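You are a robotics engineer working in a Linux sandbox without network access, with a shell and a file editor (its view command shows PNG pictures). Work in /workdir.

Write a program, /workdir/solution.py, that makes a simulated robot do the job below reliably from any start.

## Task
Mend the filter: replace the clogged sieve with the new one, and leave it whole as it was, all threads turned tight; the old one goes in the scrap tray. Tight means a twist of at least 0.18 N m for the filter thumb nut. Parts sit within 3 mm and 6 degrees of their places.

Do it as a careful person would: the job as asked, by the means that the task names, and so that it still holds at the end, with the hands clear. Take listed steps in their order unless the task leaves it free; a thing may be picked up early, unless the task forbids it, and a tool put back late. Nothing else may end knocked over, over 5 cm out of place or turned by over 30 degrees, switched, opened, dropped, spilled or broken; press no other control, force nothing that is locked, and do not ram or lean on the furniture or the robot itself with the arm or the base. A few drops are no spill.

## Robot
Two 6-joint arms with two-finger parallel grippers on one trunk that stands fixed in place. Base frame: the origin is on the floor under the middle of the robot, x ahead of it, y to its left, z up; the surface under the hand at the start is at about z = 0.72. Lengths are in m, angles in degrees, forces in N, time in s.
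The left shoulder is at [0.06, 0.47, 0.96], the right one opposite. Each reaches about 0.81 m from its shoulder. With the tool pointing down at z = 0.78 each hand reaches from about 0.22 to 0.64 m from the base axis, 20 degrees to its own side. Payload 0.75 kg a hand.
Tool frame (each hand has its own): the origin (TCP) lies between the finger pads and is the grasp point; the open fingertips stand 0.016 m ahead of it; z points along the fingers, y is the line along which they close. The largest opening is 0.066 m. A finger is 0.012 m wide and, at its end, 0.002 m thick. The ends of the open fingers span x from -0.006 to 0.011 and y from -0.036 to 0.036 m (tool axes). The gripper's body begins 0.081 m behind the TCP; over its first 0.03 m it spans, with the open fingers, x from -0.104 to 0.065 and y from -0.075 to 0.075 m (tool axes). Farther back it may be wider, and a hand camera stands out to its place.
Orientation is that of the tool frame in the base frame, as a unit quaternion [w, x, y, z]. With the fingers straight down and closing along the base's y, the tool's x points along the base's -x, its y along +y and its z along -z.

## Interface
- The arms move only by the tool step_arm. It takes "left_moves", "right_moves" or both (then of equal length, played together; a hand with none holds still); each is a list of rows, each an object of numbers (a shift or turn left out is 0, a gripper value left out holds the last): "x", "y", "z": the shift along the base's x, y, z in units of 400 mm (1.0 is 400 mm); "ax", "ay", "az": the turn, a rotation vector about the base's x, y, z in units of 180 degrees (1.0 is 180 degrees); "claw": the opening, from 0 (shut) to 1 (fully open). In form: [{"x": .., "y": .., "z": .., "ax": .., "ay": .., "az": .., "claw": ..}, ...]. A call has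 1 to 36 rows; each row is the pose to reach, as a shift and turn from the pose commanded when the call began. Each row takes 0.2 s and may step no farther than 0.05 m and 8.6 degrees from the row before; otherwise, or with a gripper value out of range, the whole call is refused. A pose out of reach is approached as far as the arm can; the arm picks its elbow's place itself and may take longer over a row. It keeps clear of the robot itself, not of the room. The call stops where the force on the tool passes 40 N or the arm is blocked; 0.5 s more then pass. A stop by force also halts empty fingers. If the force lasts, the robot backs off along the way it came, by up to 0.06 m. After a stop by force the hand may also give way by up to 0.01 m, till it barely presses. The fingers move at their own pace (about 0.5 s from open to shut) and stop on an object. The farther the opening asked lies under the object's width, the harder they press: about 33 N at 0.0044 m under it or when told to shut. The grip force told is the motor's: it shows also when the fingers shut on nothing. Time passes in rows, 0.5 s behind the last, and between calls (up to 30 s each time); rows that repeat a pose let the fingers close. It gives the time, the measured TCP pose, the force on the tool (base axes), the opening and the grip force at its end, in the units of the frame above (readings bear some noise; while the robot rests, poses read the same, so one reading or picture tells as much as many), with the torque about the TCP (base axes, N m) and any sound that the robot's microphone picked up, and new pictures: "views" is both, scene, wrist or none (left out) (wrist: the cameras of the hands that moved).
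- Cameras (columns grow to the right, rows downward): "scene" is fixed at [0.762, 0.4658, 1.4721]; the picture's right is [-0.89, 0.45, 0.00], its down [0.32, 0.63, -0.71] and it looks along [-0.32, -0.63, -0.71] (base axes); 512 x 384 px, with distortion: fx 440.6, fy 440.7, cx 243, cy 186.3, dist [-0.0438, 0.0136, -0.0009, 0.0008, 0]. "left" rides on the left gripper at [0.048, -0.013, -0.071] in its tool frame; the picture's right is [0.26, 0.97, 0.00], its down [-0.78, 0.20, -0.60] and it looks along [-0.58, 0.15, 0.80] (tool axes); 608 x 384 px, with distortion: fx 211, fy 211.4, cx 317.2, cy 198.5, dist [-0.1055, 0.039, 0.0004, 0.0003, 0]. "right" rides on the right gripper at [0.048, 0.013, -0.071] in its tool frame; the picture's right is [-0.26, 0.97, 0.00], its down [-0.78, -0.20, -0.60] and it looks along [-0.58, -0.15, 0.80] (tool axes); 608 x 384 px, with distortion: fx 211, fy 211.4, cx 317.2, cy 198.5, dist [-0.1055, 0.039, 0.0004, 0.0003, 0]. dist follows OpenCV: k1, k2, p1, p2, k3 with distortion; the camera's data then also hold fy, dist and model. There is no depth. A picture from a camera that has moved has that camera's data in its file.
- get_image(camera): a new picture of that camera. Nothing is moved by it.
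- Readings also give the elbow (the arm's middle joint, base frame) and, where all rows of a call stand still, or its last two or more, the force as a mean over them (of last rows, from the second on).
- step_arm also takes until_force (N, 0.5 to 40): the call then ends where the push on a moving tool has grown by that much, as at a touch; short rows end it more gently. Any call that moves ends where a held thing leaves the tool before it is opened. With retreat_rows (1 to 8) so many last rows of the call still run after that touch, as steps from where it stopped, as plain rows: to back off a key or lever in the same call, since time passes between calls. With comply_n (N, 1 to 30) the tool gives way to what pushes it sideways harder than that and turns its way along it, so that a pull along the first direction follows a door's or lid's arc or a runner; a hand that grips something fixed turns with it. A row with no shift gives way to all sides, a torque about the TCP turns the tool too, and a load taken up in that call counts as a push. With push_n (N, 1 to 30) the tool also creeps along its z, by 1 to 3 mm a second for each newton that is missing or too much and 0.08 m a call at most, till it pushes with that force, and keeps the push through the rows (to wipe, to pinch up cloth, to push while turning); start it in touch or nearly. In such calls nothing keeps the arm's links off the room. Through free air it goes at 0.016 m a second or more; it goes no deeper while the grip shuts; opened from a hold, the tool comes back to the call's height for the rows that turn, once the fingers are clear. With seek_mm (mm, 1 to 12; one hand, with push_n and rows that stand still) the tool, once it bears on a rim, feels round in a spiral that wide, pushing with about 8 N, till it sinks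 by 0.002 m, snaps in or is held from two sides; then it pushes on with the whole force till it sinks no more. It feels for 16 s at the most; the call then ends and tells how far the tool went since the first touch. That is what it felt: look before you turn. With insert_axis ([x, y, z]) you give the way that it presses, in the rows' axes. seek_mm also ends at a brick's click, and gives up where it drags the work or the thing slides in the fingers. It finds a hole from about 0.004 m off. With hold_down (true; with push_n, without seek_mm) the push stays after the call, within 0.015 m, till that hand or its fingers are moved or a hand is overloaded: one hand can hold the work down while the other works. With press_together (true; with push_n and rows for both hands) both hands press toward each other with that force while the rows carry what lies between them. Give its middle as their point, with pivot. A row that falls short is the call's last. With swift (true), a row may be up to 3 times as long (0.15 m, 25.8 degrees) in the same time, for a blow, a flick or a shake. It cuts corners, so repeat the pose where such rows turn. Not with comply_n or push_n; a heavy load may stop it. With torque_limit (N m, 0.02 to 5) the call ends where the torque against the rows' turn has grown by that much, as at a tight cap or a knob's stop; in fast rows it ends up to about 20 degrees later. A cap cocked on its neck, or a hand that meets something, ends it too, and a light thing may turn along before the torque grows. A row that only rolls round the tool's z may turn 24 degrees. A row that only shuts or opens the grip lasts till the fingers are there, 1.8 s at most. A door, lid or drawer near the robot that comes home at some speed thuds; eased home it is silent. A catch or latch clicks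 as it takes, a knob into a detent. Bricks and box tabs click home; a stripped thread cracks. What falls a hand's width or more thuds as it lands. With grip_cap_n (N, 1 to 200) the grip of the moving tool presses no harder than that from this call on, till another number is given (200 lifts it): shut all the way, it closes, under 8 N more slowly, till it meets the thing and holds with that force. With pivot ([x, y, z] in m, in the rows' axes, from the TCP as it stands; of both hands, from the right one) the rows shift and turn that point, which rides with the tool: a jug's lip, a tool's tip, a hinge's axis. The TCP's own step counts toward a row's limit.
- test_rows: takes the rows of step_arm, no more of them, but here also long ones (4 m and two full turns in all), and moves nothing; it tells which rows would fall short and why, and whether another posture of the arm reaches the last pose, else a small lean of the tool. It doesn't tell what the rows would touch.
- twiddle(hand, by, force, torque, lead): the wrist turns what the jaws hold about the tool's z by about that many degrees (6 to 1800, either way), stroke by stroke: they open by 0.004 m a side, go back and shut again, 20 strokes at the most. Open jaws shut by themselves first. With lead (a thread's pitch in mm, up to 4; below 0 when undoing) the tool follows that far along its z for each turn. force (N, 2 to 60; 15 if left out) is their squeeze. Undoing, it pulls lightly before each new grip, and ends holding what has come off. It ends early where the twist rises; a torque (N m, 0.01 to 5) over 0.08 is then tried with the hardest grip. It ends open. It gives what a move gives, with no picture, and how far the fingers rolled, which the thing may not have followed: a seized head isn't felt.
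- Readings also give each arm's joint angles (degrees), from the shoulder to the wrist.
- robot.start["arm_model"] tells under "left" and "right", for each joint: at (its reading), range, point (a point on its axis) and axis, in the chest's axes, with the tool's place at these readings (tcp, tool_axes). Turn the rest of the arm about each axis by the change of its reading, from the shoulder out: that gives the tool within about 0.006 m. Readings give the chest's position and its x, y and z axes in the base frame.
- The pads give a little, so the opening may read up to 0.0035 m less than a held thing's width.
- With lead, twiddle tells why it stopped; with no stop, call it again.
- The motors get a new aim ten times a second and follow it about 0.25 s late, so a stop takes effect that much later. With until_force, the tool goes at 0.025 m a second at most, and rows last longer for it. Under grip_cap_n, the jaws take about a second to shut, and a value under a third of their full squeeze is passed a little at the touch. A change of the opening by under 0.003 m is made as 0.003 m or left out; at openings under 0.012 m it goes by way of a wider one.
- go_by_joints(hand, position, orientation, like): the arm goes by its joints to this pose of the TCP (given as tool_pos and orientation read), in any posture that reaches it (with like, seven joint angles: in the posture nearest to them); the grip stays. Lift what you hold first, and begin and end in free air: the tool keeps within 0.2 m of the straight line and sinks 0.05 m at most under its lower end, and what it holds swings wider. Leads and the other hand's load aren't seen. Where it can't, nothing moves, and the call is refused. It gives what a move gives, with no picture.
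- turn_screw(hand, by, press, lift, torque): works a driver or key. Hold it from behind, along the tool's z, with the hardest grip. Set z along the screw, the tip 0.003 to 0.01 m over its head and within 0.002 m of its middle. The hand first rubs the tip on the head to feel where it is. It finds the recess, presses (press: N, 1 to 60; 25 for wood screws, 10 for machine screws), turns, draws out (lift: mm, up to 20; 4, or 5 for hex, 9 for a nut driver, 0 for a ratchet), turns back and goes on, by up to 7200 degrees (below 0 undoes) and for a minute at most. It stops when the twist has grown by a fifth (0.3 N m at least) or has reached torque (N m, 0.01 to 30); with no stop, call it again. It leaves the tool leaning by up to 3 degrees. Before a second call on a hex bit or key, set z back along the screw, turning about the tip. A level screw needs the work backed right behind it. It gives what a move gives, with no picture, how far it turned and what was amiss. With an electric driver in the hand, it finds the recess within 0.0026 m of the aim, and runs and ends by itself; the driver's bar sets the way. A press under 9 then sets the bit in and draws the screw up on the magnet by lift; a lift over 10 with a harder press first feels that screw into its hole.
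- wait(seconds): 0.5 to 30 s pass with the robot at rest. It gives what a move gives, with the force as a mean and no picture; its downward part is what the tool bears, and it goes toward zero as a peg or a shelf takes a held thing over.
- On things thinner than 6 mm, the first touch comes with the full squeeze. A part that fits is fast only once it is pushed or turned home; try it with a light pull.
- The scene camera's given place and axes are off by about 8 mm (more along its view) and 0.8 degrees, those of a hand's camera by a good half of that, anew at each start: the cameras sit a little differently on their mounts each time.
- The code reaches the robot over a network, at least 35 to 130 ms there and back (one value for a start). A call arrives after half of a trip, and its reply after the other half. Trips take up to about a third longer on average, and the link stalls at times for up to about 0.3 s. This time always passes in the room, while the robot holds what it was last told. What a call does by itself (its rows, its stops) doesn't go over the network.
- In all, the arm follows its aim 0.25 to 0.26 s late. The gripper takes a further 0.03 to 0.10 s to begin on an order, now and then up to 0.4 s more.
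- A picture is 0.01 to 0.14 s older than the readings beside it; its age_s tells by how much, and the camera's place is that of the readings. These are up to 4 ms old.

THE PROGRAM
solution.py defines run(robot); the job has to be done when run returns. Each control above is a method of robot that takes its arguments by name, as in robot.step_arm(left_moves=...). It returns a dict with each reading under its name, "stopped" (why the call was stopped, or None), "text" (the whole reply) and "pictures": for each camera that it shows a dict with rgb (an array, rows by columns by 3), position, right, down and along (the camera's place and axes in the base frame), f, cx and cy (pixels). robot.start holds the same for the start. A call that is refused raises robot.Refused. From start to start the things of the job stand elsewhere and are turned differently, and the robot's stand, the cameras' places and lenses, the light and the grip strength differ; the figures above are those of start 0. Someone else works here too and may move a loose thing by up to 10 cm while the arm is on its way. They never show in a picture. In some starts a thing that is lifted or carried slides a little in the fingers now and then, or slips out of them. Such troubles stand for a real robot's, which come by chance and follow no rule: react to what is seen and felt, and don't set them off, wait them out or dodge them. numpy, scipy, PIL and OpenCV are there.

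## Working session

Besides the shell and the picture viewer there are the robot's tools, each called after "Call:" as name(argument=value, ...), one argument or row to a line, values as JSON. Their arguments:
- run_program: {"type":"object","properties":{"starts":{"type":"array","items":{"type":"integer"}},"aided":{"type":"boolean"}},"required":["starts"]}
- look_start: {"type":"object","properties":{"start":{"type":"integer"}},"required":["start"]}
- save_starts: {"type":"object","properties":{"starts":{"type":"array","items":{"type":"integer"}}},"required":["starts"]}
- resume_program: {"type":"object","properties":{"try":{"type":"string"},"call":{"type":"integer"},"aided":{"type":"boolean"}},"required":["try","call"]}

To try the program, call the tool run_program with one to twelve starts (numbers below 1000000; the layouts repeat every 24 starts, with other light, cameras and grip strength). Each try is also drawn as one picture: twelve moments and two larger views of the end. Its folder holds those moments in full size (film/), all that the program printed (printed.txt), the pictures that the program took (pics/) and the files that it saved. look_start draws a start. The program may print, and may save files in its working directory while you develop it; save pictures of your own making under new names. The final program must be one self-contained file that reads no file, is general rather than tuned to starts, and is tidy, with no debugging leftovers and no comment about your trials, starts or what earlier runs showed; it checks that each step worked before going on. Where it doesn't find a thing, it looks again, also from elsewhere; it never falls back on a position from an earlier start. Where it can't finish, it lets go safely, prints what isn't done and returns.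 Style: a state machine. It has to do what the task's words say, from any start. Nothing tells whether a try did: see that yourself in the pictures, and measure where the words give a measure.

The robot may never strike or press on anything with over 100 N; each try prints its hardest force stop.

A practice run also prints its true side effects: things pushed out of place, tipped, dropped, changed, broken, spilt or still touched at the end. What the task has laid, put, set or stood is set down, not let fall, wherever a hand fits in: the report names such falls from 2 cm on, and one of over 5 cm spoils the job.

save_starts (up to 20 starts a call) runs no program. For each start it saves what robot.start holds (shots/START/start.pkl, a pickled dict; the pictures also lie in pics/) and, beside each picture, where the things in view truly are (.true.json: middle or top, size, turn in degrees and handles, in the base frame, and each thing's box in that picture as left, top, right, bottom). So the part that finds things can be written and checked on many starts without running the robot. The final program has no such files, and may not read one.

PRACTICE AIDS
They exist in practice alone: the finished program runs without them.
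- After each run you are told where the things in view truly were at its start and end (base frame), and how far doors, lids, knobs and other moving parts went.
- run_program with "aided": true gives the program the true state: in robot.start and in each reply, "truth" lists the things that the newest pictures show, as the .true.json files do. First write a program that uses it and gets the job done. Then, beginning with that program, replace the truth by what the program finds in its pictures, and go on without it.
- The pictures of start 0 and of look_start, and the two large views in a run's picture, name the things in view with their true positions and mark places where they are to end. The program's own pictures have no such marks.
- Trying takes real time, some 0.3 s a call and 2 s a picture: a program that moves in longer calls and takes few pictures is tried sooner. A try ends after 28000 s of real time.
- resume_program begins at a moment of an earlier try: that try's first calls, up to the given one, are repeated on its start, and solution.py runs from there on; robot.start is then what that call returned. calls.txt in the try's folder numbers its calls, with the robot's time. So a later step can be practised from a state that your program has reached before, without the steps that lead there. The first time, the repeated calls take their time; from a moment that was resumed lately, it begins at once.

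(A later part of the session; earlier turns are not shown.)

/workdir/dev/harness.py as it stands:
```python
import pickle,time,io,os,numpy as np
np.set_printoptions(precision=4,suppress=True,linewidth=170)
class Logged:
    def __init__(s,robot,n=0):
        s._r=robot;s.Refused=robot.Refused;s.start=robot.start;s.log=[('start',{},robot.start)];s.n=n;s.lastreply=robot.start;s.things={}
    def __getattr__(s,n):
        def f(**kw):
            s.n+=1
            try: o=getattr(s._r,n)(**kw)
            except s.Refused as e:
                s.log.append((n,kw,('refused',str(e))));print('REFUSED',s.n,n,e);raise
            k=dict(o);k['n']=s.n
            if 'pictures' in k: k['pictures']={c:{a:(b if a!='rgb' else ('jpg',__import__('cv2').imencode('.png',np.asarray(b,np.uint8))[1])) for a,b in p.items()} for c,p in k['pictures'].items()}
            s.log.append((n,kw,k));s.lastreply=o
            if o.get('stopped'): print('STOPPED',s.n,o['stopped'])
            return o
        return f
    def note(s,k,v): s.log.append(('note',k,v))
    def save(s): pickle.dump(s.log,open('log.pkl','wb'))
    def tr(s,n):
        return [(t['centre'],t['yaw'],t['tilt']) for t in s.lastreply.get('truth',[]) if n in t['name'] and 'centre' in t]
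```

```bash
cd /workdir; cat src/50_scene.py; cat dev/devjob.py
```

```text
# --------------------------------------------------------------------------------------
# The scene: where everything is believed to be, and the ways to move a part.
# --------------------------------------------------------------------------------------

PINCH = 0.011                               # things are held this far ahead of the TCP
CAMERA_CORNER = (0.08, 0, -0.054)           # the first of the hand to meet the board when it leans
LEANS = (0, 2, 4, 6, 9, 12, 15, 20, 25, 30, 35, 40)
LOOSE, HELD, FITTED, THREADED, TIGHT = range(5)


@dataclass(eq=False)
class Part:
    name: str
    kind: Kind
    state: int
    x: float = 0.0              # where its seat lies along the housing
    rise: float = 0.0           # how far over its seat it sits
    slack: tuple = (0.0, 0.0)   # and how far off its middle
    pose: np.ndarray = None     # where it stands while it is loose, if that is known
    flats: float = 0.0          # a heading of the fingers in which they meet a nut's flats
    berth: np.ndarray = None    # the place on the board that is kept free for it

    @property
    def fitted(self):
        return self.state >= FITTED

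    @property
    def seat(self):
        return self.x + self.slack[0], self.slack[1], self.kind.seat + self.rise


@dataclass
class Stance:
    """One way to hold a part at a place."""
    cost: float = np.inf
    arm: Arm = None
    place: np.ndarray = None    # the part's pose
    hold: np.ndarray = None     # the tool's pose in the part's frame

    def __lt__(self, other):
        return self.cost < other.cost


def holding(kind, lean):
    dip = (TIP - PINCH) * np.cos(np.radians(lean)) + 0.008 * np.sin(np.radians(lean))
    return hand_pose((0, 0, kind.tips + dip), 0, lean) @ shift(z=-PINCH)


def grid(*axes):
    return np.stack(np.meshgrid(*axes), -1).reshape(-1, len(axes))


def shortage(room, wanted):
    return np.maximum(1 - room / wanted, 0) ** 2


class Scene:
    def __init__(self):
        self.housing = self.board = None
        self.tray = Part("scrap tray", TRAY, LOOSE)
        self.old = Part("clogged sieve", OLD_SIEVE, FITTED)
        self.new = Part("new sieve", NEW_SIEVE, LOOSE)
        self.ring = Part("baffle ring", RING, FITTED)
        self.dome = Part("filter dome", DOME, FITTED)
        self.bar = Part("clamp bar", BAR, FITTED)
        self.nuts = [Part("thumb nut", NUT, TIGHT, x) for x in (-STUD_X, STUD_X)]
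        self.cover = [self.ring, self.dome, self.bar] + self.nuts
        self.parts = [self.tray, self.old, self.new] + self.cover

    def seat(self, part):
        return self.housing @ shift(*part.seat)

    def where(self, part):
        return self.seat(part) if part.fitted else part.pose

    def in_tray(self, place, inset=0.0):
        return (self.tray.pose is not None and place is not None and
                TRAY.bulk[0].level_gap(apply(inverse(self.tray.pose), place[:3, 3])[:2]) < -inset)

    def housing_model(self, without=None):
        """The edges of the housing and of the parts that show on it."""
        shown = [part for part in self.parts if part.fitted and part is not without]
        if self.bar in shown:
            model, shown = UNDER_BAR, [part for part in shown if part.kind in (BAR, NUT)]
        elif self.dome.fitted:
            model, shown = [], [part for part in shown if part is self.dome]
        else:
            model = CUP[:2] if self.ring.fitted else CUP
        return sum((moved(part.kind.model, *part.seat) for part in shown), PLATE + STUDS + model)

    def occluders(self, without=None):
        return [(part.kind.model, self.where(part)) for part in self.parts
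                if part is not without and self.where(part) is not None]

    def obstacles(self, without=None):
        """Points on all that the hand could meet: the things and the leaflet behind the board."""
        if self.board is None:
            return np.zeros((1, 3))
        things = [(HOUSING_BULK, self.housing)]
        things += [(part.kind.bulk, self.where(part)) for part in self.parts
                   if part is not without and self.where(part) is not None]
        leaflet = grid(np.arange(-0.3, 0.31, 0.03), [0.195], np.arange(0, 0.27, 0.02))
        leaflet[:, 1] += 0.36 * leaflet[:, 2]
        return np.concatenate([apply(place, block.points()) for bulk, place in things
                               for block in bulk] + [apply(self.board, leaflet)])

    def vacant(self, xy, part):
        """Whether a part could stand at these places, on or beside the board."""
        def level_gap(block, place):
            return block.level_gap((xy - place[:2, 3]) @ place[:2, :2])

        others = [(HOUSING_BULK[0], self.housing)]
        others += [(other.kind.bulk[0], other.pose) for other in self.parts
                   if other is not part and other.state == LOOSE and other.pose is not None
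                   and (other is not self.tray or part.kind is NUT)]
        return np.all([level_gap(BOARD, self.board) < 0.05]
                      + [level_gap(*other) > 0.005 for other in others], 0)


class Planner:
    """Plans the move of one part through the scene as it stands."""

    def __init__(self, scene, arms, part):
        self.scene, self.arms, self.part, self.kind = scene, arms, part, part.kind
        self.obstacles = scene.obstacles(part)
        self.flips = [pose(rot_z(yaw)) for yaw in ([0] if self.kind.round else [0, 180])]

    def stance(self, arm, place, hold, lift=0.02):
        """The best of the part's turns that look alike, for this hold."""
        best = Stance()
        behind = apply(hold, (0, 0, -WRIST_TO_TCP))
        wrist = place[:3, 3] + (0, 0, behind[2]) - arm.shoulder
        if np.hypot(np.hypot(*wrist[:2]) - np.hypot(*behind[:2]), wrist[2]) > REACH + 0.02:
            return best
        near = self.obstacles[(self.obstacles[:, 2] > place[2, 3] + self.kind.tips - 0.001)
                              & (np.linalg.norm(self.obstacles - place[:3, 3], axis=1) < 0.35)]
        for yaw in range(0, 360, 12 if self.kind.round else 360):
            turned = place @ pose(rot_z(yaw))
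            tool = turned @ hold
            if (arm.reaches(shift(z=lift) @ tool) and arm.reaches(tool)
                    and apply(tool, CAMERA_CORNER)[2] > BOARD_TOP + 0.015):
                gap = hand_gap(apply(inverse(tool), near), self.kind.opening)
                cost = (6 * shortage(gap, 0.02) + abs(arm.joints(tool)[5]) / 180
                        + shortage(REACH - arm.stretch(tool), 0.03))
                if gap > 0.002:
                    best = min(best, Stance(cost, arm, turned, hold))
        return best

    def at_seat(self, arm, hold):
        seat = self.scene.seat(self.part)
        return self.stance(arm, seat, hold, BOARD_TOP + self.kind.gates[0] + 0.006 - seat[2, 3])

    def in_tray(self, arm, hold):
        return self.cheapest(arm, hold, [
            (20 * np.hypot(x, y), self.scene.tray.pose @ shift(x, y, TRAY_FLOOR))
            for x, y in grid([-0.03, 0, 0.03], [-0.02, 0, 0.02])], 0.035)

    def on_board(self, arm, hold):
        return self.cheapest(arm, hold, self.spots, 0.02)

    def berth(self, arm):
        """A place on the board to keep free for the part."""
        stances = [(lean, self.on_board(arm, holding(self.kind, lean))) for lean in (0, 12)]
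        return min(replace(stance, cost=stance.cost + lean / 6) for lean, stance in stances).place

    def cheapest(self, arm, hold, places, lift):
        best = Stance()
        for cost, place in sorted(places, key=lambda entry: entry[0]):
            if cost + 0.2 > best.cost:
                break
            stance = self.stance(arm, place, hold, lift)
            best = min(best, replace(stance, cost=cost + stance.cost))
        return best

    @cached_property
    def spots(self):
        """Free places on the board, with costs for crowding and for the way on from there."""
        scene, block, found = self.scene, self.kind.bulk[0], []
        goal = scene.tray.pose if self.part is scene.old else scene.seat(self.part)
        goal = scene.housing if goal is None else goal
        receiver = min(self.arms, key=lambda arm: arm.distance(goal))
        xy = grid(np.arange(-0.27, 0.271, 0.015), np.arange(-0.135, 0.136, 0.015))
        taken = [self.obstacles[self.obstacles[:, 2] < BOARD_TOP + 0.11]]
        taken += [apply(other.berth, other.kind.bulk[0].points()) for other in scene.parts
                  if other is not self.part and other.berth is not None]
        low = apply(inverse(scene.board), np.concatenate(taken))[:, :2]
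        low = np.unique(np.round(low / 0.005), axis=0) * 0.005
        for yaw in [0] if self.kind.round else range(0, 180, 15):
            turn = rot_z(yaw)[:2, :2]
            outline = oblong(block.half_x, block.half_y, block.radius) @ turn.T
            edges = -BOARD.level_gap(xy[:, None] + outline).max(1)
            rooms = block.level_gap((low - xy[:, None]) @ turn).min(1)
            for (x, y), edge, room in zip(xy, edges, rooms):
                place = scene.board @ pose(rot_z(yaw), (x, y, 0))
                if edge > 0.012 and room > 0.01:
                    beyond = np.maximum(receiver.distance(place) - np.array([0.58, 0.62]), 0)
                    cost = (8 * shortage(room, 0.04) + 4 * shortage(edge, 0.04)
                            + 6 * apart(place, goal) + beyond @ (15, 100))
                    found += [(cost, place @ flip) for flip in self.flips]
        return found

    def pick(self, put):
        """The cheapest way to take the part with a hold that also serves `put`."""
        best = Stance()
        for lean, arm, flip in itertools.product(LEANS, self.arms, self.flips):
            if lean / 6 < best.cost:
                hold = flip @ holding(self.kind, lean)
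                stance = (self.at_seat(arm, hold) if self.part.fitted
                          else self.stance(arm, self.part.pose, hold))
                if lean / 6 + stance.cost < best.cost:
                    cost = lean / 6 + stance.cost + put(arm, hold).cost
                    best = min(best, replace(stance, cost=cost))
        return best
import core,pickle,io,time,copy
from core import *
from harness import *
KINDS={n:k for n,k in vars(core).items() if isinstance(k,Kind)}
class P(pickle.Pickler):
    def persistent_id(s,o):
        if isinstance(o,Logged): return 'robot'
        if isinstance(o,Kind): return [n for n,k in KINDS.items() if k is o][0]
        if isinstance(o,dict) and 'pictures' in o: return ('reply',{k:v for k,v in o.items() if k not in('pictures','truth','arm_model')})
class DevJob(Job):
    stop_at=None
    def checkpoint(s,state):
        r=s.robot;name=state.__name__
        print('== %d t%.0f %s %s [%.0fs]'%(r.n,r.lastreply.get('time_s',0),name,(s.part.name+' %+.2f'%s.part.x) if s.part else '',time.process_time()),flush=True)
        if name!='choose':
            os.makedirs('cp',exist_ok=True)
            with open('cp/%04d_%s.pkl'%(r.n,name),'wb') as f: P(f).dump(({k:(v.__name__ if callable(v) and k!='robot' else v) for k,v in s.__dict__.items()},name))
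    def say(s,text,fit=None,ref=None):
        a=s.arm;o=a.reply;t=''
        if fit is not None:
            d=untwist(inverse(ref)@fit.pose);t='q%.2f n%d [%.1f %.1f %.1f | %.1f %.1f %.1f]'%(fit.quality,fit.count,*(d[:3]*1e3),*d[3:])
        tr=''
        if s.part is not None and s.scene.housing is not None:
            c=s.robot.tr(s.part.name)
            if c: tr=str(min(c,key=lambda e:np.hypot(*(np.array(e[0][:2])-a.tool[:2,3])))).replace(' ','')
        print('  ',s.robot.n,a.side[0],text,t,'o%.1f'%(a.opening*1e3),'F',str(o[a.side+'_contact_force']).replace(' ',''),'Mz',o[a.side+'_moment'][2],tr)
        if fit is not None and fit.count: s.robot.note('fit',dict(text=text,n=s.robot.n,pose=fit.pose,ref=ref,part=s.part.name if s.part else None,camera=a.camera_at(a.q),tool=a.tool,q=a.q,side=a.side,housing=s.scene.housing,opening=a.opening,quality=fit.quality,model=s.scene.housing_model() if text in('track','sight') else None))
def load_cp(path,robot):
    class U(pickle.Unpickler):
        def persistent_load(s,p): return robot if p=='robot' else p[1] if isinstance(p,tuple) else KINDS[p]
    return U(open(path,'rb')).load()
def start(robot,cp=None,cls=DevJob,state=None):
    robot=Logged(robot,int(os.path.basename(cp)[:4]) if cp else 0)
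    import sys
    real=sys.stdout;sys.stdout=open('log.txt','w')
    try:
        if cp:
            d,name=load_cp('/workdir/runs/'+cp,robot);job=cls.__new__(cls)
            if not isinstance(d,dict): d=d.__dict__
            job.__dict__.update(d)
            if 'onward' in d: job.onward=getattr(job,d['onward'] if isinstance(d['onward'],str) else d['onward'].__name__)
        else: job,name=cls(robot),'find_filter'
        job.run(getattr(job,state or name))
    finally:
        robot.save();sys.stdout.close();sys.stdout=real
        L=open('log.txt').read().splitlines()
        for l in [l for l in L if not l.startswith(('==','  '))][-8:]+[l for l in L if l.startswith('==')][-1:]: print(l[:160])
```

```bash
cd /workdir; sed -n 1,290p src/60_job.py
```

```text
# --------------------------------------------------------------------------------------
# The job: a state machine. Each state is a method that returns the next one.
# --------------------------------------------------------------------------------------

HOVER = 0.04
TALLEST = BOARD_TOP + DOME.bulk[1].top      # the top of the tallest thing that may be moved
NUT_TIPS = 0.007                            # the fingertips' height on a nut that is turned
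STROKE = 165
MOST_SETBACKS = 25


class Setback(Exception):
    """A step did not come out as it should."""


def expect(condition, trouble):
    if not condition:
        raise Setback(trouble)


class Job:
    def __init__(self, robot):
        self.robot, self.scene = robot, Scene()
        self.arms = [Arm(robot, side) for side in ("left", "right")]
        self.arm = self.part = self.hold = None
        self.measured, self.setbacks = [], 0
        self.scene_offset = np.eye(4)

    def run(self, state):
        while state is not None:
            self.checkpoint(state)  # DEV
            try:
                state = state()
            except (Setback, Interrupted, self.robot.Refused) as trouble:
                print("Setback:", trouble)
                self.setbacks += 1
                state = self.recover if self.setbacks < MOST_SETBACKS else None

    # ---- moving

    def use(self, arm):
        """Make room for this arm."""
        for other in self.arms:
            if other is not arm:
                self.park(other)
        self.arm = arm
        return arm

    def park(self, arm):
        goal = hand_pose((0.3, 0.96 * arm.shoulder[1], 1.05), 0)
        if apart(arm.tool, goal) > 0.05:
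            self.arm = arm
            self.travel(goal)

    def headroom(self, tool):
        """How far the fingertips and what they hold are over all loose things, wherever put."""
        lowest = [apply(tool, (0, 0, TIP))[2], apply(tool, CAMERA_CORNER)[2]]
        if self.hold is not None:
            lowest.append((tool @ inverse(self.hold))[2, 3])
        return min(lowest) - TALLEST

    def above(self, tool):
        """The pose over this one from which to go down to it."""
        return self.arm.near(shift(z=max(HOVER, 0.014 - self.headroom(tool))) @ tool)

    def travel(self, goal):
        """Take the hand to a pose by the lowest way that clears everything."""
        arm, start = self.arm, self.arm.tool
        held = self.part if self.hold is not None else None
        obstacles = self.scene.obstacles(held)

        def clearance(tool):
            gaps = [hand_gap(apply(inverse(tool), obstacles), max(arm.claw, arm.opening)),
                    self.headroom(tool)]
            if held:
                points = apply(self.hold @ inverse(tool), obstacles)
                gaps += [block.gap(points).min() for block in held.kind.bulk]
            return min(gaps)

        for height in np.arange(min(start[2, 3], goal[2, 3]), 1.08, 0.008):
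            up, over = (arm.near(shift(z=max(height - end[2, 3], 0)) @ end) for end in (start, goal))
            path = [arm.joints(up)] + arm.line(arm.joints(up), arm.joints(over), 0.015)
            if all(clearance(arm.tool_at(q)) > 0.013 for q in path):
                break
        if up[2, 3] - start[2, 3] > 0.003:
            arm.move(up)
        arm.move(over)
        if over[2, 3] - goal[2, 3] > 0.003:
            arm.move(arm.near(goal), pace=0.015)

    def hover(self, tool, height):
        """Steady the hand a little over a pose."""
        goal = self.arm.near(shift(z=height) @ tool)
        self.arm.move(goal, pace=0.012)
        self.arm.settle(goal, 0.0015, 0.003, 2)

    def lower(self, place, sway=0.0):
        """Put the held part on what lies under `place`; returns how far over it it rests."""
        self.arm.sink(shift(z=-0.008) @ place @ self.hold, sway, 0.002)
        over = self.held_pose()[2, 3] - place[2, 3]
        self.say("rests %.1f" % (over * 1e3))  # DEV
        return over

    def lift(self, place, height):
        """Take up the part that the fingers have shut on at `place`; False if it is fast."""
        arm, part, tool = self.arm, self.part, self.arm.tool
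        for pull in (0.008,) if part.state == THREADED else (0.008, 0.014, 0.02):
            arm.move(shift(z=pull) @ tool, pace=0.004, free=False)
            self.say("pull %.1f" % ((arm.tool[2, 3] - tool[2, 3]) * 1e3))  # DEV
            if arm.tool[2, 3] - tool[2, 3] > 0.0035:
                break
        else:
            return False
        hold = inverse(place) @ tool
        self.hold = hold @ shift(y=apply(inverse(hold), (0, 0, part.kind.tips))[1])
        part.state, part.pose, part.slack = HELD, None, (0.0, 0.0)
        arm.move(arm.near(shift(z=height) @ tool), pace=0.008)
        return True

    def release(self):
        self.arm.grip(self.part.kind.opening)
        self.hold = None
        self.arm.move(self.arm.near(shift(z=HOVER) @ self.arm.tool), pace=0.01)

    # ---- seeing

    def look(self):
        return self.arm.hide_fingers(self.arm.look())

    def scene_shot(self):
        shot = Shot(self.robot.get_image(camera="scene")["pictures"]["scene"])
        shot.camera = self.scene_offset @ shot.camera
        return shot

    def held_pose(self):
        return self.arm.tool @ inverse(self.hold)

    def track(self, shot):
        """Correct the housing's pose, above all at the seat of the part at hand."""
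        scene, part = self.scene, self.part
        point = (part.x, 0, part.kind.gates[0])
        held = [] if self.hold is None else [(part.kind.model, self.held_pose())]
        for far, hunts, needed in ((1, 1, 0.45), (4, 3, 0.45), (20, 6, 0.5), (0.6, 0, 0.3)):
            doubt = spread([0.002 * far, 0.002 * far, 0.0007], [0.3, 0.3, 1 + 0.5 * far],
                           shift(*point))
            fit = locate(shot, scene.housing_model(), scene.housing, doubt, held, hunts, 0.55)
            self.say("track", fit, scene.housing)  # DEV
            if fit.quality > needed and fit.count > (20 if held else 50):
                scene.housing = levelled(fit.pose, point, BOARD_TOP)
                return True
        return False

    def examine(self, shot, part, heights):
        """Note how a fitted part sits in its play; returns how high over its seat it shows."""
        scene, kind = self.scene, part.kind
        others = [(PLATE + CUP[:2], scene.housing)] if kind is not DOME else []
        fit = locate(shot, kind.model + kind.holes, scene.seat(part),
                     spread([0.0012, 0.0012, heights], [0.5, 0.5, 0.6], shift(z=kind.bulk[-1].top)),
                     others + scene.occluders(part), enough=0.6)
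        self.say("examine " + part.name, fit, scene.seat(part))  # DEV
        if fit.quality < 0.5 or fit.count < 20:
            return None
        x, y, z = apply(inverse(scene.housing) @ fit.pose, (0, 0, kind.bulk[-1].top))
        part.slack = x - part.x, y
        return z - kind.bulk[-1].top - part.seat[2]

    def recognise(self, shot, part, guess):
        """The pose of a loose part if it stands upright near `guess`."""
        kind, scene = part.kind, self.scene
        point = (0, 0, kind.tips)
        fit = locate(shot, kind.model + kind.holes, guess,
                     spread([0.004, 0.004, 0.001], [0.5, 0.5, 3], shift(*point)),
                     scene.occluders(part) + [(PLATE + STUDS + CUP, scene.housing)])
        self.say("recognise " + part.name, fit, guess)  # DEV
        if fit.quality > 0.55 and fit.count >= 30:
            return levelled(fit.pose, point, guess[2, 3])

    def candidates(self, shots, part):
        scene = self.scene
        found = spot(shots, part.kind, scene.board[:3, 3], 0.38, lambda xy: scene.vacant(xy, part))
        return [guess for score, guess in found if score > 0.55]

    def find(self, shot, part):
        """Look for a loose part where it was, then all over the picture."""
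        place = None if part.pose is None else self.recognise(shot, part, part.pose)
        if place is None:
            for guess in self.candidates([shot], part):
                place = self.recognise(shot, part, guess)
                if place is not None:
                    break
        if place is not None:
            part.pose = place
        return place is not None

    def disturbed(self, shot):
        """Whether a loose thing near the hand has been moved; its new place is noted."""
        scene, changed = self.scene, False
        for part in scene.parts:
            before = part.pose
            if (part.state != LOOSE or before is None or apart(before, self.arm.tool) > 0.15
                    or part is scene.old):
                continue
            held = [] if self.hold is None else [(self.part.kind.model, self.held_pose())]
            shown, whole = (len(visible_edges(shot, part.kind.model, before, *hidden)[0])
                            for hidden in ((scene.occluders(part) + held, True), ((), False)))
            if shown > 0.4 * whole and self.find(shot, part):
                if np.abs(apply(part.pose, part.kind.bulk[0].points()[:1] * (not part.kind.round))
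                          - apply(before, part.kind.bulk[0].points()[:1] * (not part.kind.round))).max() > 0.008:
                    changed = True
                    print("MOVED", part.name)  # DEV
                else:
                    part.pose = before
        return changed

    def check_hold(self, shot):
        """See how the part lies in the fingers."""
        kind, pinch = self.part.kind, self.hold @ shift(z=PINCH)
        if abs(self.arm.opening - kind.width) > 0.004:
            raise Setback(f"the {self.part.name} has left the fingers")
        for doubt, hunts, needed in ((spread([0.0015, 0.0004, 0.001], [0.4, 1, 0.4], pinch), 1, 0.6),
                                     (spread([0.005, 0.0006, 0.005], [1, 8, 1], pinch), 3, 0.75)):
            fit = locate(shot, kind.model + kind.holes, self.held_pose(), doubt, (), hunts)
            self.say("hold", fit, self.held_pose())  # DEV
            if fit.quality > needed:
                self.hold = inverse(fit.pose) @ self.arm.tool
                return

    # ---- states: getting to know the scene

    def find_filter(self):
        scene = self.scene
        shot = Shot(self.robot.start["pictures"]["scene"])
        score, place = spot_filter(shot, (0.48, 0.03), 0.42)[0]
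        if score < 0.6:
            raise Setback("the filter doesn't show")
        scene.housing, scene.board = place, spot_board([shot], place)[1]
        return self.survey

    def survey(self):
        """Calibrate both arms on the filter, then map the board."""
        scene, rough = self.scene, self.scene.housing
        first, second = sorted(self.arms, key=lambda arm: arm.distance(rough))
        shots = self.measure(first, 0.1)
        self.scene_offset = shift(*(scene.housing - rough)[:3, 3])
        shots += self.measure(second, 0.0005)
        shots.append(self.scene_shot())
        scene.board = spot_board(shots, scene.housing)[1]
        for part in (scene.tray, scene.new):
            part.pose = next(iter(self.candidates(shots, part)), None)
        for part in (scene.bar, scene.ring, scene.dome):
            part.berth = Planner(scene, self.arms, part).berth(first)
        return self.choose

    def measure(self, arm, leeway):
        """Calibrate an arm by looking at the filter from several sides; returns the pictures."""
        scene, model = self.scene, self.scene.housing_model()
        sightings, mounts, shots = [], [], []
        self.use(arm)
        for distance, roll, lean in ((0.15, 0, 0), (0.12, 70, 0), (0.12, 150, 0), (0.1, 0, 15),
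                                     (0.12, -70, 0), (0.11, -150, 0), (0.1, 0, -8)):
            self.travel(arm.viewpoint(apply(scene.housing, (0, 0, 0.06)), distance, roll, lean))
            shot = arm.look()
            if len(mounts) < 4:
                shot.camera = inverse(arm.tool) @ shot.camera
                size = 1 if mounts else 2.5
                fit = locate(shot, finger_edges(arm.opening), np.eye(4), spread(
                    0.0024 * size, 0.25 * size, shift(*shot.camera[:3, 3])), hunts=3)
                self.say("fingers", fit, np.eye(4))  # DEV
                if fit.quality > 0.6:
                    mounts.append((inverse(shot.camera) @ fit.pose, fit.information))
                    scene.housing = arm.calibrate(sightings, mounts, scene.housing, leeway)
                shot.camera = arm.camera_at(arm.q)
            shots.append((arm.hide_fingers(shot), arm.q))
            fit = self.sight_filter(shot, model, len(sightings) > 1)
            self.say("sight", fit, scene.housing)  # DEV
            if fit.quality > 0.62:
                sightings.append((arm.q, inverse(shot.camera) @ fit.pose, fit.information))
                scene.housing = arm.calibrate(sightings, mounts, scene.housing, leeway)
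        if len(sightings) < 4 or not mounts:
            raise Setback(f"the {arm.side} hand's camera doesn't show the filter well enough")
        for shot, q in shots:
            shot.camera = arm.camera_at(q)
        return [shot for shot, _ in shots]

    def sight_filter(self, shot, model, trusted):
        housing, fits = self.scene.housing, []
        if trusted:
            frame = shift(*apply(inverse(housing), self.arm.tool[:3, 3]))
```

```bash
cd /workdir; sed -n 290,570p src/60_job.py
```

```text
            frame = shift(*apply(inverse(housing), self.arm.tool[:3, 3]))
            fits.append(locate(shot, model, housing, spread(0.003, 1.2, frame), hunts=2))
        if not fits or fits[0].quality < 0.65:
            guess = spot_filter(shot, housing[:3, 3], 0.16)[0][1]
            if guess[:3, 0] @ housing[:3, 0] < 0:
                guess = guess @ pose(rot_z(180))
            doubt = spread([0.004, 0.004, 0.007], [3.5, 3.5, 3], shift(z=0.093))
            fits.append(locate(shot, model, guess, doubt, hunts=5))
        return max(fits, key=lambda fit: fit.quality)

    def search(self):
        """Look for a loose part: from the scene camera, then from over the board."""
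        scene, part = self.scene, self.part
        places = self.candidates([self.scene_shot()], part)
        places += [scene.board @ shift(x, y) for x in (0, -0.19, 0.19) for y in (-0.08, 0.08)]
        for place in places:
            arm = self.use(min(self.arms, key=lambda arm: arm.distance(place)))
            arm.claw = FULL_OPENING
            self.travel(arm.viewpoint(place[:3, 3], 0.16))
            if self.find(self.look(), part):
                return self.choose
        raise Setback(f"the {part.name} isn't to be found")

    # ---- states: deciding

    def choose(self):
        """The next step, by what is where."""
        scene = self.scene
        for self.part in (scene.tray, scene.new):
            if not self.part.fitted and self.part.pose is None:
                return self.search
        if scene.old.fitted:
            self.part = next(part for part in scene.cover[::-1] + [scene.old] if part.fitted)
            return self.unscrew if self.part.kind is NUT else self.take
        if not scene.in_tray(scene.old.pose):
            self.part = scene.old
            return self.search if scene.old.pose is None else self.take
        for self.part in [scene.new] + scene.cover:
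            if not self.part.fitted:
                return self.search if self.part.pose is None else self.take
            if self.part.kind is NUT and self.part.state == FITTED:
                return self.screw_on
        for self.part in scene.nuts:
            if self.part.state != TIGHT:
                return self.tighten
        return self.finish

    def recover(self):
        for arm in self.arms:
            arm.anchored = False
        return None

    def finish(self):
        for arm in self.arms:
            self.park(arm)

    # ---- states: moving parts

    def take(self):
        scene, part, kind = self.scene, self.part, self.part.kind
        planner, stance = Planner(scene, self.arms, part), Stance()
        if part is scene.old:
            stance, self.onward = planner.pick(planner.in_tray), self.scrap
        elif not scene.old.fitted and not part.fitted:
            stance, self.onward = planner.pick(planner.at_seat), self.fit
        if stance.arm is None:
            stance, self.onward = planner.pick(planner.on_board), self.set_down
        if stance.arm is None:
            raise Setback(f"no hand can take the {part.name}")
        arm, planned = self.use(stance.arm), scene.where(part)
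        arm.claw = kind.opening
        tool = stance.place @ stance.hold
        self.travel(self.above(tool))
        for height in (kind.bulk[-1].top - kind.tips + 0.006, 0.0, None):
            shot = self.look()
            if part.fitted:
                expect(self.track(shot), "the housing doesn't show")
                self.examine(shot, part, 0.0005)
            elif not self.find(shot, part):
                part.pose = None
                return self.choose
            now = scene.where(part)
            place = (shift(*(now - planned)[:3, 3]) if kind.round
                     else now @ inverse(planned)) @ stance.place
            if apart(place @ stance.hold, tool) > (0.012 if height is not None else 0.003):
                return self.choose
            tool = place @ stance.hold
            if height:
                self.hover(tool, height)
            elif height is not None:
                arm.move(shift(z=0.002) @ tool, pace=0.008)
                arm.settle(tool, 0.001, 0.0008, 1.0, point=np.array([0, 0, PINCH]))
        if abs(arm.clamp(kind.force) - kind.width) > 0.004:
            raise Setback(f"the fingers missed the {part.name}")
        if not self.lift(place, BOARD_TOP + kind.gates[0] + 0.008 - place[2, 3] if part.fitted else 0.02):
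            raise Setback(f"the {part.name} doesn't come up")
        self.check_hold(self.look())
        return self.onward

    def set_down(self):
        return self.put(Planner(self.scene, self.arms, self.part).on_board(self.arm, self.hold))

    def scrap(self):
        return self.put(Planner(self.scene, self.arms, self.part).in_tray(self.arm, self.hold))

    def put(self, stance):
        arm, part = self.arm, self.part
        if stance.arm is None:
            raise Setback(f"there is no place for the {part.name}")
        self.travel(self.above(stance.place @ self.hold))
        for height in (0.035, 0.008):
            shot = self.look()
            self.check_hold(shot)
            if self.disturbed(shot):
                return self.onward
            self.hover(stance.place @ self.hold, height)
        if self.lower(stance.place) > 0.004:
            raise Setback(f"something is in the way of the {part.name}")
        part.state, part.berth = LOOSE, None
        part.pose = levelled(self.held_pose(), (0, 0, 0), stance.place[2, 3])
        self.release()
        if not self.scene.in_tray(part.pose) and not self.find(self.look(), part):
            part.pose = None
        return self.choose

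    def fit(self):
        scene, arm, part, kind = self.scene, self.arm, self.part, self.part.kind
        stance = Planner(scene, self.arms, part).at_seat(arm, self.hold)
        if stance.arm is None:
            self.onward = self.set_down
            return self.onward
        turn = pose((inverse(scene.housing) @ stance.place)[:3, :3])

        def place(height):
            aim = (scene.new.slack if part is scene.ring and height > CUP_TOP + 0.01 else
                   np.multiply(scene.dome.slack, 0.5) if part is scene.bar else (0, 0))
            return scene.housing @ shift(part.x + aim[0], aim[1], height) @ turn

        self.travel(place(kind.gates[0] + 0.02) @ self.hold)
        for gate in kind.gates:
            for offset in np.r_[[(0, 0)] * 3, circle(0.001, count=5), circle(0.002, count=6)]:
                arm.move(arm.near(place(gate + 0.005) @ self.hold), pace=0.006)
                shot = self.look()
                self.check_hold(shot)
                expect(self.track(shot), "the housing doesn't show")
                if self.enter(shift(*offset) @ place(gate), min(0.006, gate - kind.seat - part.rise)):
                    break
            else:
                raise Setback(f"the {part.name} doesn't go in")
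        if self.lower(place(kind.seat + part.rise), 0.3) > 0.003:
            raise Setback(f"the {part.name} doesn't go home")
        part.state, part.flats = FITTED, heading(arm.tool[:3, 1])
        self.release()
        shot = self.look()
        self.track(shot)
        self.examine(shot, part, 0.001)
        return self.choose

    def enter(self, gate, depth):
        """Feel the held part's foot in past a rim; returns whether it went in."""
        arm, foot = self.arm, inverse(self.hold)[:3, 3]
        arm.settle(shift(z=0.002) @ gate @ self.hold, 0.0006, 0.0012, 1.0, point=foot)
        self.say("over gate", Fit(self.held_pose(), 0, 0, 0), gate)  # DEV
        arm.sink(shift(z=-depth) @ gate @ self.hold, 0.45)
        self.say("in gate", Fit(self.held_pose(), 0, 0, 0), gate)  # DEV
        return self.held_pose()[2, 3] < gate[2, 3] - 0.45 * depth

    # ---- states: the nuts

    def nut_pose(self, roll):
        """The pose in which the fingers hold the nut with the wrist at this roll."""
        arm, nut = self.arm, self.part
        point = apply(self.scene.seat(nut), (0, 0, NUT_TIPS + TIP - PINCH))
        tool = arm.near(hand_pose(point, heading(point - arm.shoulder)) @ shift(z=-PINCH), PINCH)
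        dip = 0.02 * np.sin(np.radians(tilt(tool)))
        q = arm.joints(shift(z=max(dip + 0.004 - NUT_TIPS - nut.rise, 0)) @ tool)
        q[5] = roll
        return arm.tool_at(q)

    def on_flats(self, way):
        """The roll from which a long stroke that way begins with the fingers on flats."""
        roll = -way * (STROKE - FACET / 2)
        return roll + wrap(heading(self.nut_pose(roll)[:3, 1]) - self.part.flats, FACET)

    def sight_nut(self):
        """See where the nut is, and with it the housing, and whether it is as high as reckoned."""
        scene, nut, shot, top = self.scene, self.part, self.look(), (0, 0, NUT.bulk[0].top)
        self.track(shot)
        nut.slack = 0.0, 0.0
        fit = locate(shot, NUT.model + NUT.holes, scene.seat(nut),
                     spread([0.004, 0.004, 0.003], [0.5, 0.5, 0.6], shift(*top)), hunts=3)
        self.say("nut %.1f" % (nut.rise * 1e3), fit, scene.seat(nut))  # DEV
        expect(fit.quality > 0.55 and fit.count > 30, "the nut doesn't show on its stud")
        x, y, z = apply(fit.pose, top) - apply(scene.seat(nut), top)
        scene.housing = shift(x, y) @ scene.housing
        nut.rise += z - np.clip(z, -0.0012, 0.0016)

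    def go_to_nut(self, way):
        seat = self.scene.seat(self.part)
        arm = self.use(min(self.arms, key=lambda arm: arm.distance(seat)))
        arm.claw = NUT.opening
        self.travel(self.above(self.nut_pose(self.on_flats(way))))
        self.sight_nut()
        self.hover(self.nut_pose(self.on_flats(way)), 0.016)
        arm.move(shift(z=0.003) @ self.nut_pose(self.on_flats(way)), pace=0.008)

    def grasp_nut(self, way, force):
        """Take the nut by two flats: held by its corners it would snap round and jolt the filter."""
        arm, nut = self.arm, self.part
        probe, last = 1, FACET
        for attempt in range(6):
            if arm.claw < NUT.opening:
                arm.grip(NUT.opening)
            arm.roll(self.on_flats(way))
            self.sight_nut()
            goal = self.nut_pose(arm.q[5])
            error = arm.settle(goal, 0.0007, 0.0018, 1.5, point=np.array([0, 0, PINCH]))
            if error > 2 and attempt < 5:
                continue
            expect(abs(arm.clamp(8) - NUT.width) < 0.004, "the fingers missed the nut")
            askew = np.interp(arm.opening - FLATS, (0.0002, 0.001, 0.0016, 0.002), (0, 6, 12, 19))
            self.say("grasped %.1f askew %.0f" % (error, askew), Fit(arm.tool, 0, 0, 0), goal)  # DEV
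            if askew < 5 or attempt > 3:
                break
            probe, last = probe if askew < last else -probe, askew
            nut.flats += probe * askew
        if force > 8:
            arm.clamp(force)

    def turn_nut(self, roll):
        arm, nut, before = self.arm, self.part, self.arm.q[5]
        arm.roll(roll)
        nut.rise = min(nut.rise - PITCH * (arm.q[5] - before) / 360, THREAD + PITCH)
        nut.flats = heading(arm.tool[:3, 1])
        self.say("rolled", Fit(arm.tool, 0, 0, 0), self.nut_pose(roll))  # DEV

    def leave_nut(self):
        self.arm.grip(NUT.opening)
        self.arm.move(self.arm.near(shift(z=0.03) @ self.arm.tool), pace=0.01)

    def unscrew(self):
        nut = self.part
        self.go_to_nut(-1)
        for _ in range(14):
            self.grasp_nut(-1, 33 if nut.state == TIGHT else 8)
            if nut.state == TIGHT:
                self.turn_nut(self.arm.q[5] - FACET)
                self.arm.clamp(8)
                nut.state = THREADED
            self.turn_nut(-STROKE)
            if nut.rise > THREAD + 0.0003:
                nut.rise = THREAD
                self.arm.clamp(NUT.force)
                place = self.scene.seat(nut)
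                if self.lift(place, BOARD_TOP + STUD_TOP + 0.008 - place[2, 3]):
                    self.check_hold(self.look())
                    self.onward = self.set_down
                    return self.onward
        raise Setback("the nut doesn't come off")

    def screw_on(self):
        """Run a nut down to just over its seat, so that the bar stays level."""
        nut = self.part
        self.go_to_nut(1)
        for _ in range(14):
            self.grasp_nut(1, 8)
            self.turn_nut(min(STROKE, self.arm.q[5] + max(nut.rise - 0.0002, 0) / PITCH * 360))
            if nut.rise < 0.0004:
                nut.state = THREADED
                self.leave_nut()
                return self.choose
        raise Setback("the nut doesn't run down")

    def tighten(self):
        return None


def run(robot):
    job = Job(robot)
    job.run(job.find_filter)
```

```bash
cd /workdir; cat dev/ed.py; cat dev/harness.py; ls runs/040_start3; grep -i "crack\|sound\|click\|thud" -r runs/040_start3/calls.txt | head; tail -5 runs/040_start3/calls.txt; cat build.sh
```

```text
def edit(p,pairs=(),cuts=()):
    p='/workdir/src/'+p;s=open(p).read()
    for a,b in pairs:
        assert a in s,a
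        s=s.replace(a,b)
    for a,b,new in cuts:
        i=s.index(a);j=s.index(b,i);s=s[:i]+new+s[j:]
    open(p,'w').write(s)
import pickle,time,io,os,numpy as np
np.set_printoptions(precision=4,suppress=True,linewidth=170)
class Logged:
    def __init__(s,robot,n=0):
        s._r=robot;s.Refused=robot.Refused;s.start=robot.start;s.log=[('start',{},robot.start)];s.n=n;s.lastreply=robot.start;s.things={}
    def __getattr__(s,n):
        def f(**kw):
            s.n+=1
            try: o=getattr(s._r,n)(**kw)
            except s.Refused as e:
                s.log.append((n,kw,('refused',str(e))));print('REFUSED',s.n,n,e);raise
            k=dict(o);k['n']=s.n
            if 'pictures' in k: k['pictures']={c:{a:(b if a!='rgb' else ('jpg',__import__('cv2').imencode('.png',np.asarray(b,np.uint8))[1])) for a,b in p.items()} for c,p in k['pictures'].items()}
            s.log.append((n,kw,k));s.lastreply=o
            if o.get('stopped'): print('STOPPED',s.n,o['stopped'])
            return o
        return f
    def note(s,k,v): s.log.append(('note',k,v))
    def save(s): pickle.dump(s.log,open('log.pkl','wb'))
    def tr(s,n):
        return [(t['centre'],t['yaw'],t['tilt']) for t in s.lastreply.get('truth',[]) if n in t['name'] and 'centre' in t]
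calls.txt
cp
film
film.png
log.pkl
log.txt
pics
printed.txt
solution.py
904 1273.7 s step_arm
905 1274.7 s step_arm
906 1276.2 s step_arm
907 1277.8 s step_arm
908 1279.7 s step_arm
#!/bin/bash
cd /workdir; cat src/*.py > dev/core.py
```

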